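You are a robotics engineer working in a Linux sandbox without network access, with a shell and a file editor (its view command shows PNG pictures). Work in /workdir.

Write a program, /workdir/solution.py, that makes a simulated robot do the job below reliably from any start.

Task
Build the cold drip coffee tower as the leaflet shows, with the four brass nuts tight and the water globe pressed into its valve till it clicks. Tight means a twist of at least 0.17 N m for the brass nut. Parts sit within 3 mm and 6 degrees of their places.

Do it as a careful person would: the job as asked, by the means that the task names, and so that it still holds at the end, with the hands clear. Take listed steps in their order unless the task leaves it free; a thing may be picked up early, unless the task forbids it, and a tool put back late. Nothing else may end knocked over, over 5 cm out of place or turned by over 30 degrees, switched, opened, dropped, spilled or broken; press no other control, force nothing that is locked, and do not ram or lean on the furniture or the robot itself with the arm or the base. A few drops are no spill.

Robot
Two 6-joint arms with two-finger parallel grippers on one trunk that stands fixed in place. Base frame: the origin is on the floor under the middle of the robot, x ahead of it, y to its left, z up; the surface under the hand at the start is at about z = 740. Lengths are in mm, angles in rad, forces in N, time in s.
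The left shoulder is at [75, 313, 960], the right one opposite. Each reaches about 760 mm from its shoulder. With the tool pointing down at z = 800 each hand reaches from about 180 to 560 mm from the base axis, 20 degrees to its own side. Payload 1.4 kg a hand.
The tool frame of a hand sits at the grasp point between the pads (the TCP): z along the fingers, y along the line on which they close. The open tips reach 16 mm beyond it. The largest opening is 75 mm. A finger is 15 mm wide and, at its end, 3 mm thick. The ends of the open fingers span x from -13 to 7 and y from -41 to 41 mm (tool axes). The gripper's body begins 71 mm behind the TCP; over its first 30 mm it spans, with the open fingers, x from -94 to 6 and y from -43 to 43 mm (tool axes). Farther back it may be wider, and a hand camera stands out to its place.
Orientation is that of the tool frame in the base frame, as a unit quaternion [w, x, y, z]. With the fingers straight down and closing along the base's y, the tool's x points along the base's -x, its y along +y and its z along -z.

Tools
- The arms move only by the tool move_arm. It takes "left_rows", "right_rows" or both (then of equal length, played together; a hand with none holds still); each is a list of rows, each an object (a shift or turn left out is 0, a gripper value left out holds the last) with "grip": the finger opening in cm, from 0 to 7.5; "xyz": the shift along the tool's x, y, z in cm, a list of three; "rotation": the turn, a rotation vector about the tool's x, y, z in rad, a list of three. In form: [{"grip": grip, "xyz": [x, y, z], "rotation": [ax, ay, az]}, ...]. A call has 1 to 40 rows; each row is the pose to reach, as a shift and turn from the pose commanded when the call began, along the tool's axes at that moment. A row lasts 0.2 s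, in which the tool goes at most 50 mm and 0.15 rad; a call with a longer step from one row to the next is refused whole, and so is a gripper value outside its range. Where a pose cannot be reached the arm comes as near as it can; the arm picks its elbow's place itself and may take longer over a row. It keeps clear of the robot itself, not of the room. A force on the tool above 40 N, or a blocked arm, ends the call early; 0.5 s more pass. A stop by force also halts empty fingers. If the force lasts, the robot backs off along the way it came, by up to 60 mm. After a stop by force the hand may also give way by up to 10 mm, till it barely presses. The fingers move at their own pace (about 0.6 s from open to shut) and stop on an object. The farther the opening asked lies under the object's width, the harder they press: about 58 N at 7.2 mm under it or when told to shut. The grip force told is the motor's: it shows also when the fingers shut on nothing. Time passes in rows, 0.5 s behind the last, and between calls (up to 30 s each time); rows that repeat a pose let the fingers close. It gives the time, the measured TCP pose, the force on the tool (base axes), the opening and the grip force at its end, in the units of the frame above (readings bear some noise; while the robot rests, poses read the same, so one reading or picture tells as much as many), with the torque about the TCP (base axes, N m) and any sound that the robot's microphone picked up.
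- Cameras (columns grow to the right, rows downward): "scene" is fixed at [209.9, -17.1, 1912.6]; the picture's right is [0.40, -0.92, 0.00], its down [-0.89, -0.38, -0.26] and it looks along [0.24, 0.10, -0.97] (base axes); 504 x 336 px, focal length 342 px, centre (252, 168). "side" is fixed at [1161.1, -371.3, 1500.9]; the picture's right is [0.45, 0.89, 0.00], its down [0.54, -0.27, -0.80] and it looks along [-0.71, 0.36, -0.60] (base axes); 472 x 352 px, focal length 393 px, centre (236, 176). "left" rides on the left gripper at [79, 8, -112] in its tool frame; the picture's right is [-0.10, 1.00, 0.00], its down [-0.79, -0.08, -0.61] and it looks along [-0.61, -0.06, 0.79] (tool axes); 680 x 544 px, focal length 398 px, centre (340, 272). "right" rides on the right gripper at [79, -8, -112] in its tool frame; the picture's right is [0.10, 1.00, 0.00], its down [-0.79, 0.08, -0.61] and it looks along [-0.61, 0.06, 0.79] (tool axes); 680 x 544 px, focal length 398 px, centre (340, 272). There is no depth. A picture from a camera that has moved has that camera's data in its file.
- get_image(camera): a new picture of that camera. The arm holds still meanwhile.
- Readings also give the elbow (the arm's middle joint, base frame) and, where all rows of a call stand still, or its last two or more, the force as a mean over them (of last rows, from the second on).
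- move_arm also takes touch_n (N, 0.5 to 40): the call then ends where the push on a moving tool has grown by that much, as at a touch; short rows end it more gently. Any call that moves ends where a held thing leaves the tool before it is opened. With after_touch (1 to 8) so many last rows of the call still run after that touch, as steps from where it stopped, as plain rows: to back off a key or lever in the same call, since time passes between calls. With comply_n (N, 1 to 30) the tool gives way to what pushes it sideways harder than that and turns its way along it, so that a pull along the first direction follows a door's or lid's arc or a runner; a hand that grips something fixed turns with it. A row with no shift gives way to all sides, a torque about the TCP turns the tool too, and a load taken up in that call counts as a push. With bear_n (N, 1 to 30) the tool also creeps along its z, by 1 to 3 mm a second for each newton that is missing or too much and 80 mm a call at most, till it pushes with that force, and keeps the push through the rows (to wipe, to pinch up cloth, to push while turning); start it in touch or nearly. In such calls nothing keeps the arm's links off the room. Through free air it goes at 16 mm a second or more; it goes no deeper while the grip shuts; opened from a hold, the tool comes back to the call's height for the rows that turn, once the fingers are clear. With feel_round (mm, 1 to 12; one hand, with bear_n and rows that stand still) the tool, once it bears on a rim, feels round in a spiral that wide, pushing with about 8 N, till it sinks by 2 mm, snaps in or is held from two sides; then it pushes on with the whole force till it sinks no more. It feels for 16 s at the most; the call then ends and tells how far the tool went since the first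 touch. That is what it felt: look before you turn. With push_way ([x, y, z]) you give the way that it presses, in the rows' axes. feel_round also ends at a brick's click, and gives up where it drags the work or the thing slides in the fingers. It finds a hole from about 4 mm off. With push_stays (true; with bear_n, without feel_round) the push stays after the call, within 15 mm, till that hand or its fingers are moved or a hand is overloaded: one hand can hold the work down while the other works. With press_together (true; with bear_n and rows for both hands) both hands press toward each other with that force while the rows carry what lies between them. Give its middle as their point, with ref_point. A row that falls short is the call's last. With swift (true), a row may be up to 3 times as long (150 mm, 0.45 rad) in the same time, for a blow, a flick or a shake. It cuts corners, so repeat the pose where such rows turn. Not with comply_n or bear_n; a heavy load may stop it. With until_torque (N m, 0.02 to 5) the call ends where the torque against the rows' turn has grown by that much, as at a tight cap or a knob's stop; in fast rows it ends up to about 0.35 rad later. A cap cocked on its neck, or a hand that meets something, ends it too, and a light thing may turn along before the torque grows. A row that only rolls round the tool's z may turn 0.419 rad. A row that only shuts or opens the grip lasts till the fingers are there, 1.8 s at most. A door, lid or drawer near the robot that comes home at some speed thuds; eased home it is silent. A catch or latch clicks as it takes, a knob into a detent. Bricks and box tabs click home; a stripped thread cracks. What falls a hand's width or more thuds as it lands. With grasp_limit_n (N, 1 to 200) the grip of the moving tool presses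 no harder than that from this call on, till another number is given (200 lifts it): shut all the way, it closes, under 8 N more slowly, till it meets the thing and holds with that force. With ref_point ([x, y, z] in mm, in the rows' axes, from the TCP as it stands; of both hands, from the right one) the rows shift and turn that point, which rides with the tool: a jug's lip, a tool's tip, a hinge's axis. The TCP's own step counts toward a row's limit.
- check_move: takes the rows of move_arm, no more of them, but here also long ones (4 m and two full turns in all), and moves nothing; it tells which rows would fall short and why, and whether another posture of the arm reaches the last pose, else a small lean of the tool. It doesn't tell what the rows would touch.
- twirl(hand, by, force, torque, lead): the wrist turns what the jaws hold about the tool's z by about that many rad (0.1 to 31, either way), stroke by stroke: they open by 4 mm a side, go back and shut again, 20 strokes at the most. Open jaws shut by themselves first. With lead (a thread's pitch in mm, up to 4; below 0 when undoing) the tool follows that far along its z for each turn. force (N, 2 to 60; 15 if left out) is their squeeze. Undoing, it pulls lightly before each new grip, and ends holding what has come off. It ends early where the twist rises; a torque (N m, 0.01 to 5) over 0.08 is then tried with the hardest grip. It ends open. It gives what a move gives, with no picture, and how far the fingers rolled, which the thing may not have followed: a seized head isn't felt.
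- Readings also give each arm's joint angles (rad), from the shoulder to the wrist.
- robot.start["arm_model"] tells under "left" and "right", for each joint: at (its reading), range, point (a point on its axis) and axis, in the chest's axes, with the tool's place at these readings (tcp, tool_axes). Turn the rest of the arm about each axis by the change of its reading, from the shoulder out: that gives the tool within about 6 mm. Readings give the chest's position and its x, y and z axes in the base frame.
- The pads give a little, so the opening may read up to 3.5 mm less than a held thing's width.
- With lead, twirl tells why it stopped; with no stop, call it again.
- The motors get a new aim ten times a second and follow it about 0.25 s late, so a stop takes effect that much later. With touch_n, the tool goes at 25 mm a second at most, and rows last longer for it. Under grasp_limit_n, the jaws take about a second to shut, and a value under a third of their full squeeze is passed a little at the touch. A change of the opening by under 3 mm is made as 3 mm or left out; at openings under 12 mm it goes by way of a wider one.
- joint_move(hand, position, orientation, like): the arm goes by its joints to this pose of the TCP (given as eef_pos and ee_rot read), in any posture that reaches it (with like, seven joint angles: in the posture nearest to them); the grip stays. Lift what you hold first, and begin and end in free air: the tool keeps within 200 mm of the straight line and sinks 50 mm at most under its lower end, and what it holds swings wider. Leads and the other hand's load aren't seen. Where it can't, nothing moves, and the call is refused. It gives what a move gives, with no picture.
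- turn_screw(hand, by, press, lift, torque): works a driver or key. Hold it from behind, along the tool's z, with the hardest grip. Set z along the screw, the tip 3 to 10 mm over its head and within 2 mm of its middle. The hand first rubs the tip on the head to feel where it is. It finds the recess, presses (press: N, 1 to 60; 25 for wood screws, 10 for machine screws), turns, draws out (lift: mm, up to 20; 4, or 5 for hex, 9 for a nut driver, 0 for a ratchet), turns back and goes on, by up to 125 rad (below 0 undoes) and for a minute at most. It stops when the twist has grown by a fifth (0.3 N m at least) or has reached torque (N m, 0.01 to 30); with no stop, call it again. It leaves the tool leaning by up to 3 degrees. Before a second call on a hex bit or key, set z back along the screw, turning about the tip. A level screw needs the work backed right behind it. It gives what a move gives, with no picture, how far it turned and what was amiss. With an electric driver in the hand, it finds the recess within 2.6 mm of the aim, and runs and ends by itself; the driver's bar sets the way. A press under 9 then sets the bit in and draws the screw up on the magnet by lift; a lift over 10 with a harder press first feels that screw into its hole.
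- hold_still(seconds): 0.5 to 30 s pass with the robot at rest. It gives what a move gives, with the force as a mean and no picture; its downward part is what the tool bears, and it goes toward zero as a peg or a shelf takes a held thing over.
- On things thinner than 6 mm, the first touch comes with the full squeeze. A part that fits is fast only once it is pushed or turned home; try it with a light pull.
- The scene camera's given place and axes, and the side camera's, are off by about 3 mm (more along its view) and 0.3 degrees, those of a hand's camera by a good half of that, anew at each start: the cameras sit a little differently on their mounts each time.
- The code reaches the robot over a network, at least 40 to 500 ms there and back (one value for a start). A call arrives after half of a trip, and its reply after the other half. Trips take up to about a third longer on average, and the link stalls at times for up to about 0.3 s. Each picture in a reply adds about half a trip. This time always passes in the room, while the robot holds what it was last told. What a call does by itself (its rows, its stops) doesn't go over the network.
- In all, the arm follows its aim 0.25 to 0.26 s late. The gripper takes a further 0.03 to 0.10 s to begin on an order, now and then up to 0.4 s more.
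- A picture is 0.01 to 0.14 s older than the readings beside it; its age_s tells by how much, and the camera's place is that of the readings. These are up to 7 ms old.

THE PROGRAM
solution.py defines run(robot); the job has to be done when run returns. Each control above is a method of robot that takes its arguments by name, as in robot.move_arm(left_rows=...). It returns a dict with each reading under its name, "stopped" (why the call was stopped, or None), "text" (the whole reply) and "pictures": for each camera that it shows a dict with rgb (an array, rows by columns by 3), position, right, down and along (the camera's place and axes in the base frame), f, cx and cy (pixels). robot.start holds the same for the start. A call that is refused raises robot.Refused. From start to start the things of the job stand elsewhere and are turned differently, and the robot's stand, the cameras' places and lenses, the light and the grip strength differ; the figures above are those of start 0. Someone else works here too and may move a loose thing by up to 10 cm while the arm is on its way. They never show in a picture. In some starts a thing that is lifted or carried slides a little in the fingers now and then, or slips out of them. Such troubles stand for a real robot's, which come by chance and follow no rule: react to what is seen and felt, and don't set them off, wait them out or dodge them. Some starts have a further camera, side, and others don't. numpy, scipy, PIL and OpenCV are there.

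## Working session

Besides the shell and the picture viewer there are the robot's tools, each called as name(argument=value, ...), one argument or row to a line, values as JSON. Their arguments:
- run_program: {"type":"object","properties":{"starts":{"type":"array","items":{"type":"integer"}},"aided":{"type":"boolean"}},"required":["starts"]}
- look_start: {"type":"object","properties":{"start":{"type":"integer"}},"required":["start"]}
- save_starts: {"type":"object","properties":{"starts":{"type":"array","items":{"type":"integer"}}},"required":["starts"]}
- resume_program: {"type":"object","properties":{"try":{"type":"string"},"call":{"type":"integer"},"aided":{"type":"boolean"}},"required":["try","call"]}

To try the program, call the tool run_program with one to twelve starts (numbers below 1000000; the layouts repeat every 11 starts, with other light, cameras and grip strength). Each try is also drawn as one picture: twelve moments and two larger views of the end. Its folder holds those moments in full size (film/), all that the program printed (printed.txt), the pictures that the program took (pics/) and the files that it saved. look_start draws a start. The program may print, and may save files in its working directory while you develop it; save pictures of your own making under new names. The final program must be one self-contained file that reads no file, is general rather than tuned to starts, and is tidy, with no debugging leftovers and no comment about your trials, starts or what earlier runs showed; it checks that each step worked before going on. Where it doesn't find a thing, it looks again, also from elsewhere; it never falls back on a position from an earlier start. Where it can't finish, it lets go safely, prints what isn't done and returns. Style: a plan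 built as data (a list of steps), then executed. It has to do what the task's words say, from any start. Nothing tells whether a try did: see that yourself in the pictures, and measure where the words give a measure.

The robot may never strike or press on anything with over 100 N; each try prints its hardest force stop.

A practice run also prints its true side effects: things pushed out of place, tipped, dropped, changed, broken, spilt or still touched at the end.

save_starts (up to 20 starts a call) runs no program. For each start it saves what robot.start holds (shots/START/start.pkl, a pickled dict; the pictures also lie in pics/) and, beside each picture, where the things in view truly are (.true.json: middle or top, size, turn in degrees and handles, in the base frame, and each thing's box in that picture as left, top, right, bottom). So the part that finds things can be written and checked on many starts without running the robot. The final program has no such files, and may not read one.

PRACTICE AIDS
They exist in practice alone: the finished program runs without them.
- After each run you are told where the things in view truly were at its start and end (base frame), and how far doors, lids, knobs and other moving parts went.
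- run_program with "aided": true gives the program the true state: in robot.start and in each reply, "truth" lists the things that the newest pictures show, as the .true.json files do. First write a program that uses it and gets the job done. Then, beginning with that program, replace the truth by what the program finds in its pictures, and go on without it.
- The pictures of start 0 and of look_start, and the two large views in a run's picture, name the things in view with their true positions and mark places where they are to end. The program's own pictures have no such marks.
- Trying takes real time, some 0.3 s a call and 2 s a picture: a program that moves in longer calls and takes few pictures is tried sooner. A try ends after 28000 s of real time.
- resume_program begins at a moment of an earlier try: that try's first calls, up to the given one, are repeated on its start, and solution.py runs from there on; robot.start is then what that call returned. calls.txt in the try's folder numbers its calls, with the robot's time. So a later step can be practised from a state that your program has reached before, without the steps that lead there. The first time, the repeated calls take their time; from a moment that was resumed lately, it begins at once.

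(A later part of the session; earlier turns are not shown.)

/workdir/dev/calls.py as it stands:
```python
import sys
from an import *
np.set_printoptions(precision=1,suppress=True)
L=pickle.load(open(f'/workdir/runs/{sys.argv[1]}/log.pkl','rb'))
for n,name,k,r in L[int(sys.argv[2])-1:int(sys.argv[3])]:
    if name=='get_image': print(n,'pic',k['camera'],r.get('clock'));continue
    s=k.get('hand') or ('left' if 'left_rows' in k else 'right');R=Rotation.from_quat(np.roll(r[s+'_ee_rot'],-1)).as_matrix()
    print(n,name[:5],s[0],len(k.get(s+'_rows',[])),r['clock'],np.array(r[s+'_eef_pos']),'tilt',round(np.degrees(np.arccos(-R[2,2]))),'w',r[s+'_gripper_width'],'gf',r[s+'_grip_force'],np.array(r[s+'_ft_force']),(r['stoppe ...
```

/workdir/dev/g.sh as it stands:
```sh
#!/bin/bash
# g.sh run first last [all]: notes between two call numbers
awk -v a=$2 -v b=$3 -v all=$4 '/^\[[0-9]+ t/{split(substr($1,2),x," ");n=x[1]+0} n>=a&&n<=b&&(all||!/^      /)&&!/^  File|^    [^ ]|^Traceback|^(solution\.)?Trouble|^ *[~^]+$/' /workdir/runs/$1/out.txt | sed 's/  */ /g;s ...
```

```bash
cd /workdir/dev; cat an.py sc.py s.py v2.py ld.py; ls
```

```text
from core import *
import pickle,json,glob,time
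np.set_printoptions(precision=3,suppress=True,linewidth=170)
def cam_pose(p): return pose(Rotation.from_matrix(np.array([p['right'],p['down'],p['along']]).T).as_matrix(),p['position'])
def pic(f):
    p=json.load(open(f[:-3]+'json'));p['rgb']=np.ascontiguousarray(cv2.imread(f)[:,:,::-1]);return p
def truth(tr,name,j=0,z=740):
    t=[t for t in tr if t['name']==name][j];return at(*t['centre'][:2],z,np.radians(t['yaw']))
def start_truth(s):
    T={}
    for f in sorted(glob.glob(f'/workdir/shots/{s%11}/pics/*.true.json'))[::-1]:
        for t in json.load(open(f))['things']: T.setdefault((t['name'],tuple(t['centre'])),t)
    return list(T.values())
def draw(view,items,sc=2,im=None,screens=(),col=(255,0,255)):
    im=cv2.resize(view.rgb[:,:,::-1],None,fx=sc,fy=sc,interpolation=cv2.INTER_CUBIC) if im is None else im
    for sh,X in items:
        for u in view.trace(view.visible(sh,X,screens),X)[0]: cv2.circle(im,tuple(np.round(((u+.5)*sc-.5)*16).astype(int)),12,col,-1,cv2.LINE_AA,4)
    return im
def sheet(ims,cols,out='/workdir/v/a.png'):
    H=max(i.shape[0] for i in ims);W=max(i.shape[1] for i in ims)
    ims=[cv2.copyMakeBorder(i,0,H-i.shape[0],0,W-i.shape[1],0) for i in ims]
    while len(ims)%cols: ims.append(ims[0]*0)
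    cv2.imwrite(out,np.vstack([np.hstack(ims[i:i+cols]) for i in range(0,len(ims),cols)]))
def rectify(view,X,box,ppm=6,origin=(0,0,0),axes=((1,0,0),(0,1,0)),grid=0):
    xs=np.arange(box[0],box[1],1/ppm);ys=np.arange(box[3],box[2],-1/ppm);G=np.stack(np.meshgrid(xs,ys),-1).reshape(-1,2)
    M=view.project(apply(X,G@np.array(axes,float)+origin)).reshape(len(ys),len(xs),2).astype(np.float32)
    im=cv2.remap(np.ascontiguousarray(view.rgb[:,:,::-1]),M[...,0],M[...,1],cv2.INTER_CUBIC)
    if grid:
        for y in range(int(np.ceil(box[2]/grid))*grid,box[3],grid):
            r=int((box[3]-y)*ppm);im[r:r+1,::6]=(0,0,255);cv2.putText(im,str(y),(0,r),0,.4,(0,0,255))
        for x in range(int(np.ceil(box[0]/grid))*grid,box[1],grid): im[::6,int((x-box[0])*ppm)]=(0,0,255)
    return im
def edge_score(v,sh,X,screens=()):
    e=v.visible(sh,X,screens)
    if len(e)==0: return 0,0
    d,w=v.match(*v.trace(e,X),2,sh.warmth);return np.sum(w*np.exp(-d*d/(2*.6**2))),len(e)
def tune(make,p,views,keys=None,steps=(1,.5,.25,.1),sig=(3,3,.3,.003,.003,.05)):
    "views: [view, X, screens]"
    exp0=[e[1].copy() for e in views]
    def tot(p):
        sh=make(**p);a=np.sum([edge_score(v,sh,X,sc) for v,X,sc in views],0);return a[0]/a[1]
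    for st in steps:
      for rep in range(2):
        sh=make(**p)
        if sig is not None:
          for e,X0 in zip(views,exp0):
            f=e[0].refine(sh,e[1],X0,np.diag(np.square(sig)),e[2],(4,3,2))
            if f: e[1]=f.X
        b=tot(p)
        for key in keys or p:
            for sg in(1,-1):
                while True:
                    q=dict(p);q[key]+=sg*st;c=tot(q)
                    if c<=b: break
                    p,b=q,c
    print(round(b,3),{k:round(v,2) for k,v in p.items()},flush=True)
    return p
def shots(run):
    d=glob.glob(f'/workdir/runs/{run}*')[0] if '/' not in run else run
    S=pickle.load(open(d+'/shots.pkl','rb'))
    ns=[e[0] for e in pickle.load(open(d+'/log.pkl','rb')) if e[1]=='get_image']
    fs=sorted(glob.glob(d+'/pics/*.png'),key=lambda f:int(f.split('/')[-1].split('_')[0]))[-len(ns):];m=dict(zip(ns,fs))
    for s in S: s['file']=m.get(s['n']) or m[max(n for n in ns if n<=s['n'])]
    return S
@functools.lru_cache(None)
def first_view(d,cam): return View(pic(sorted(glob.glob(f'{d}/*_{cam}.png'),key=lambda f:int(f.split('/')[-1].split('_')[0]))[0]))
def shot_view(s): return View(pic(s['file']),first_view(s['file'].rsplit('/',1)[0],s['cam']))
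def shot_screens(s): return [(Solid(p.astype(float)),T) for p,T in s['screens']]
def crop(s,size=300,over=True,shape=None,X=None,pad=1.25):
    v=shot_view(s);X=s['X'] if X is None else X;sh=shape or KINDS[s['name']].shape
    u=v.project(apply(X,sh.skin()));c=(u.min(0)+u.max(0))/2;h=max((u.max(0)-u.min(0)).max()/2*pad,15);k=size/2/h
    M=np.array([[k,0,size/2-k*c[0]],[0,k,size/2-k*c[1]]])
    im=cv2.warpAffine(np.ascontiguousarray(v.rgb[:,:,::-1]),M,(size,size),flags=cv2.INTER_CUBIC)
    if over:
        px=s['px'] if shape is None and X is s['X'] else v.trace(v.visible(sh,X,shot_screens(s)),X)[0]
        for p in px: cv2.circle(im,tuple(np.round(((p-c)*k+size/2)*16).astype(int)),14,(255,0,255) if s['ok'] else (0,0,255),-1,cv2.LINE_AA,4)
    cv2.putText(im,f"{s['n']} {s['cam'][0]} {s['score']:.2f}",(2,12),0,.4,(0,255,255))
    return im
def files(run):
    d='/workdir/runs/'+run;L=pickle.load(open(d+'/log.pkl','rb'));ns=[e[0] for e in L if e[1]=='get_image']
    return dict(zip(ns,sorted(glob.glob(d+'/pics/*.png'),key=lambda f:int(f.split('/')[-1].split('_')[0]))[-len(ns):]))
"scores of the last two looks before 'placed' and of the held part's final observe in each watch"
import re,glob,sys,collections,numpy as np
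P=collections.defaultdict(list);H=collections.defaultdict(list)
for d in sorted(glob.glob(f'/workdir/runs/{sys.argv[1]}_start*')):
    L=open(d+'/out.txt').read().split('\n');st=d.split('start')[1];arm=None;count=collections.Counter();buf=[]
    for l in L:
        m=re.match(r'\[(\d+) t\d+\] fit (.*) (left|right)',l)
        if m: name,arm=m[2],m[3]
        m=re.match(r'      (left|right) (.*) (ok|NO) ?([\d.]+)?',l)
        if m: buf.append((m[1],m[2],float(m[4] or 0)));continue
        m=re.match(r'\[(\d+) t\d+\] (placed|aligned)',l)
        if m:
            g=lambda own:([s for c,n,s in buf if n==name and (c==arm)==own] or [-1])[-1]
            k=name+(str(count[name]) if name=='shelf' else '')
            (P if m[2]=='placed' else H)[k].append((g(True),g(False),st,m[1]))
            if m[2]=='placed': count[name]+=1
        if l.startswith('['): buf=[]
for T,t in((P,'placed'),(H,'aligned')):
    print(t)
    for k,v in T.items():
        a=np.array([x[:2] for x in v]);w=sorted(v,key=lambda x:max(x[0],.2)+max(x[1],.2))[:4]
        print(f'{k:12} n{len(v)} own',np.percentile(a[:,0],[0,10,50]).round(2),'other',np.percentile(a[:,1],[0,10,50]).round(2),' '.join(f'{a:.2f}+{b:.2f}@{s}:{n}' for a,b,s,n in w))
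#!/usr/bin/env python3
"s.py run first last [scale] [cols] [plain]: the pictures of these calls with the fitted edges"
from an import *
import sys
run,a,b=sys.argv[1],int(sys.argv[2]),int(sys.argv[3]);sc=float(sys.argv[4]) if len(sys.argv)>4 else .9;cols=int(sys.argv[5]) if len(sys.argv)>5 else 3
S=shots('/workdir/runs/'+run);ims=[]
for n,f in files(run).items():
    if a<=n<=b:
        im=cv2.resize(cv2.imread(f),None,fx=sc,fy=sc,interpolation=cv2.INTER_CUBIC);t=''
        for s in S:
            if s['file']==f:
                t+=f" {s['name'][:6]}{s['score']:.2f}"
                for p in s['px'] if len(sys.argv)<7 else []: cv2.circle(im,tuple(np.round(((p+.5)*sc-.5)*16).astype(int)),10,(255,0,255) if s['ok'] else (0,0,255),-1,cv2.LINE_AA,4)
        cv2.putText(im,f'{n} {f.split("_")[-1][0]}'+t,(2,im.shape[0]-6),0,.42,(0,255,255));ims.append(im)
sheet(ims,min(cols,len(ims)))
#!/usr/bin/env python3
"v2.py run:call[:name] ...: these pictures with the last fit of each (or the named) part"
from an import *
import sys
ims=[];sc=.8;FS=functools.lru_cache(None)(files);SH=functools.lru_cache(None)(shots)
for a in sys.argv[1:]:
    run,n,*name=a.split(':');n=int(n);f=FS(run)[n];S=[s for s in SH('/workdir/runs/'+run) if s['file']==f]
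    im=cv2.resize(cv2.imread(f),None,fx=sc,fy=sc,interpolation=cv2.INTER_CUBIC);t=''
    if name: S=[s for s in S if name[0] in s['name']][-1:]
    for s in S:
        t+=f" {s['name'][:6]}{s['score']:.2f}"
        for p in s['px']: cv2.circle(im,tuple(np.round(((p+.5)*sc-.5)*16).astype(int)),9,(255,0,255) if s['ok'] else (0,0,255),-1,cv2.LINE_AA,4)
    cv2.putText(im,f'{run[-2:]} {n} {f.split("_")[-1][0]}'+t,(2,im.shape[0]-6),0,.42,(0,255,255));ims.append(im)
sheet(ims,min(3 if len(ims)>4 else 2,len(ims)))
"loads a checkpoint offline"
import glob,sys,io,contextlib
exec(open('/workdir/dev/core.py').read()); exec(open('/workdir/dev/common.py').read())
class _T: n=0; clock=0
TAP=_T()
def state(run,label): return load(sorted(glob.glob(f'/workdir/runs/{run}/state_*_{label}.pkl'))[-1])
__pycache__
an.py
build.py
cal.py
calls.py
col.py
common.py
core.py
drops.py
dry.py
ed.py
err.pkl
err2.pkl
fake.py
g.sh
geo.py
grid.py
ins.py
kin.py
kin0.py
lag.py
lag2.py
ld.py
m.py
moved.py
moved2.py
nuth.py
o.sh
r.sh
rec.py
replay.py
s.py
sc.py
shf.py
slid.py
slid2.py
sw.py
t.py
t2.py
tb.py
tint.py
tunes.py
v2.py
vis.py
x1.py
x10.py
x2.py
x3.py
x4.py
x5.py
x6.py
x7.py
x8.py
x9.py
```

```bash
cd /workdir/dev; export OMP_NUM_THREADS=1 OPENBLAS_NUM_THREADS=1; ./g.sh 025_start13 530 560 | head -20; python3 calls.py 025_start13 531 546; python3 s.py 025_start13 528 548 0.8 3
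```

```text
[532 t1191] pick miss [0.09 -0.45 -1.42] [0.01 0.12 0.03]
[536 t1200] closed 41.5 [-4.02 -1.65 0.74] [0.21 -0.93 0.07]
[537 t1203] lifted 41.3 [-0.1 0.2 -4.5]
upper shelf: the shelf can't be made out in the hand
<run_path>.Trouble: the shelf can't be made out in the hand
[552 t1240] MISHAP
531 pic left None
532 move_ l 6 1191.0 [541.8 252.1 768.6] tilt 41 w 58.1 gf 0.0 [-3.3  0.8  4. ]  
533 move_ l 10 1193.7 [544.9 251.  770. ] tilt 42 w 58.1 gf 0.1 [-0.9  0.7  0.6]  
534 move_ l 10 1196.4 [546.5 250.8 769.7] tilt 42 w 58.1 gf 0.0 [-1.5 -0.1  0.9]  
535 move_ l 10 1199.1 [546.3 251.5 769.6] tilt 42 w 58.1 gf 0.1 [ 2.6 -0.5 -0.9]  
536 move_ l 3 1200.4 [546.3 251.  769.6] tilt 42 w 41.5 gf 51.9 [ 2.5 -0.8  0.9]  
537 move_ l 11 1203.3 [541.9 252.3 802.7] tilt 41 w 41.3 gf 51.4 [-0.1  0.2 -4.5]  
538 move_ r 29 1211.6 [ 218.  -506.1 1019.2] tilt 20 w 31.7 gf 0.1 [-1.7  2.  -2.8]  
539 move_ l 31 1220.8 [ 453.2   43.7 1075.1] tilt 42 w 41.3 gf 51.6 [-1.2  1.8 -1.8]  
540 pic left None
541 move_ r 27 1229.7 [ 332.   -85.7 1068.8] tilt 55 w 31.7 gf 0.1 [-0.9  0.3  0. ]  
542 pic right None
543 move_ l 4 1231.9 [ 451.5   45.4 1063.1] tilt 41 w 41.3 gf 51.5 [ 2.7 -1.7 -0.2]  
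544 move_ l 10 1234.6 [ 452.2   46.  1059.9] tilt 40 w 41.3 gf 51.7 [ 7.2 -3.8  3. ]  
545 move_ l 10 1237.3 [ 452.9   44.2 1062.3] tilt 41 w 41.3 gf 51.9 [ 1.  -0.7 -0.5]  
546 move_ l 10 1240.0 [ 451.4   45.1 1062. ] tilt 41 w 41.3 gf 51.4 [ 7.5 -2.8  2.5]  
```

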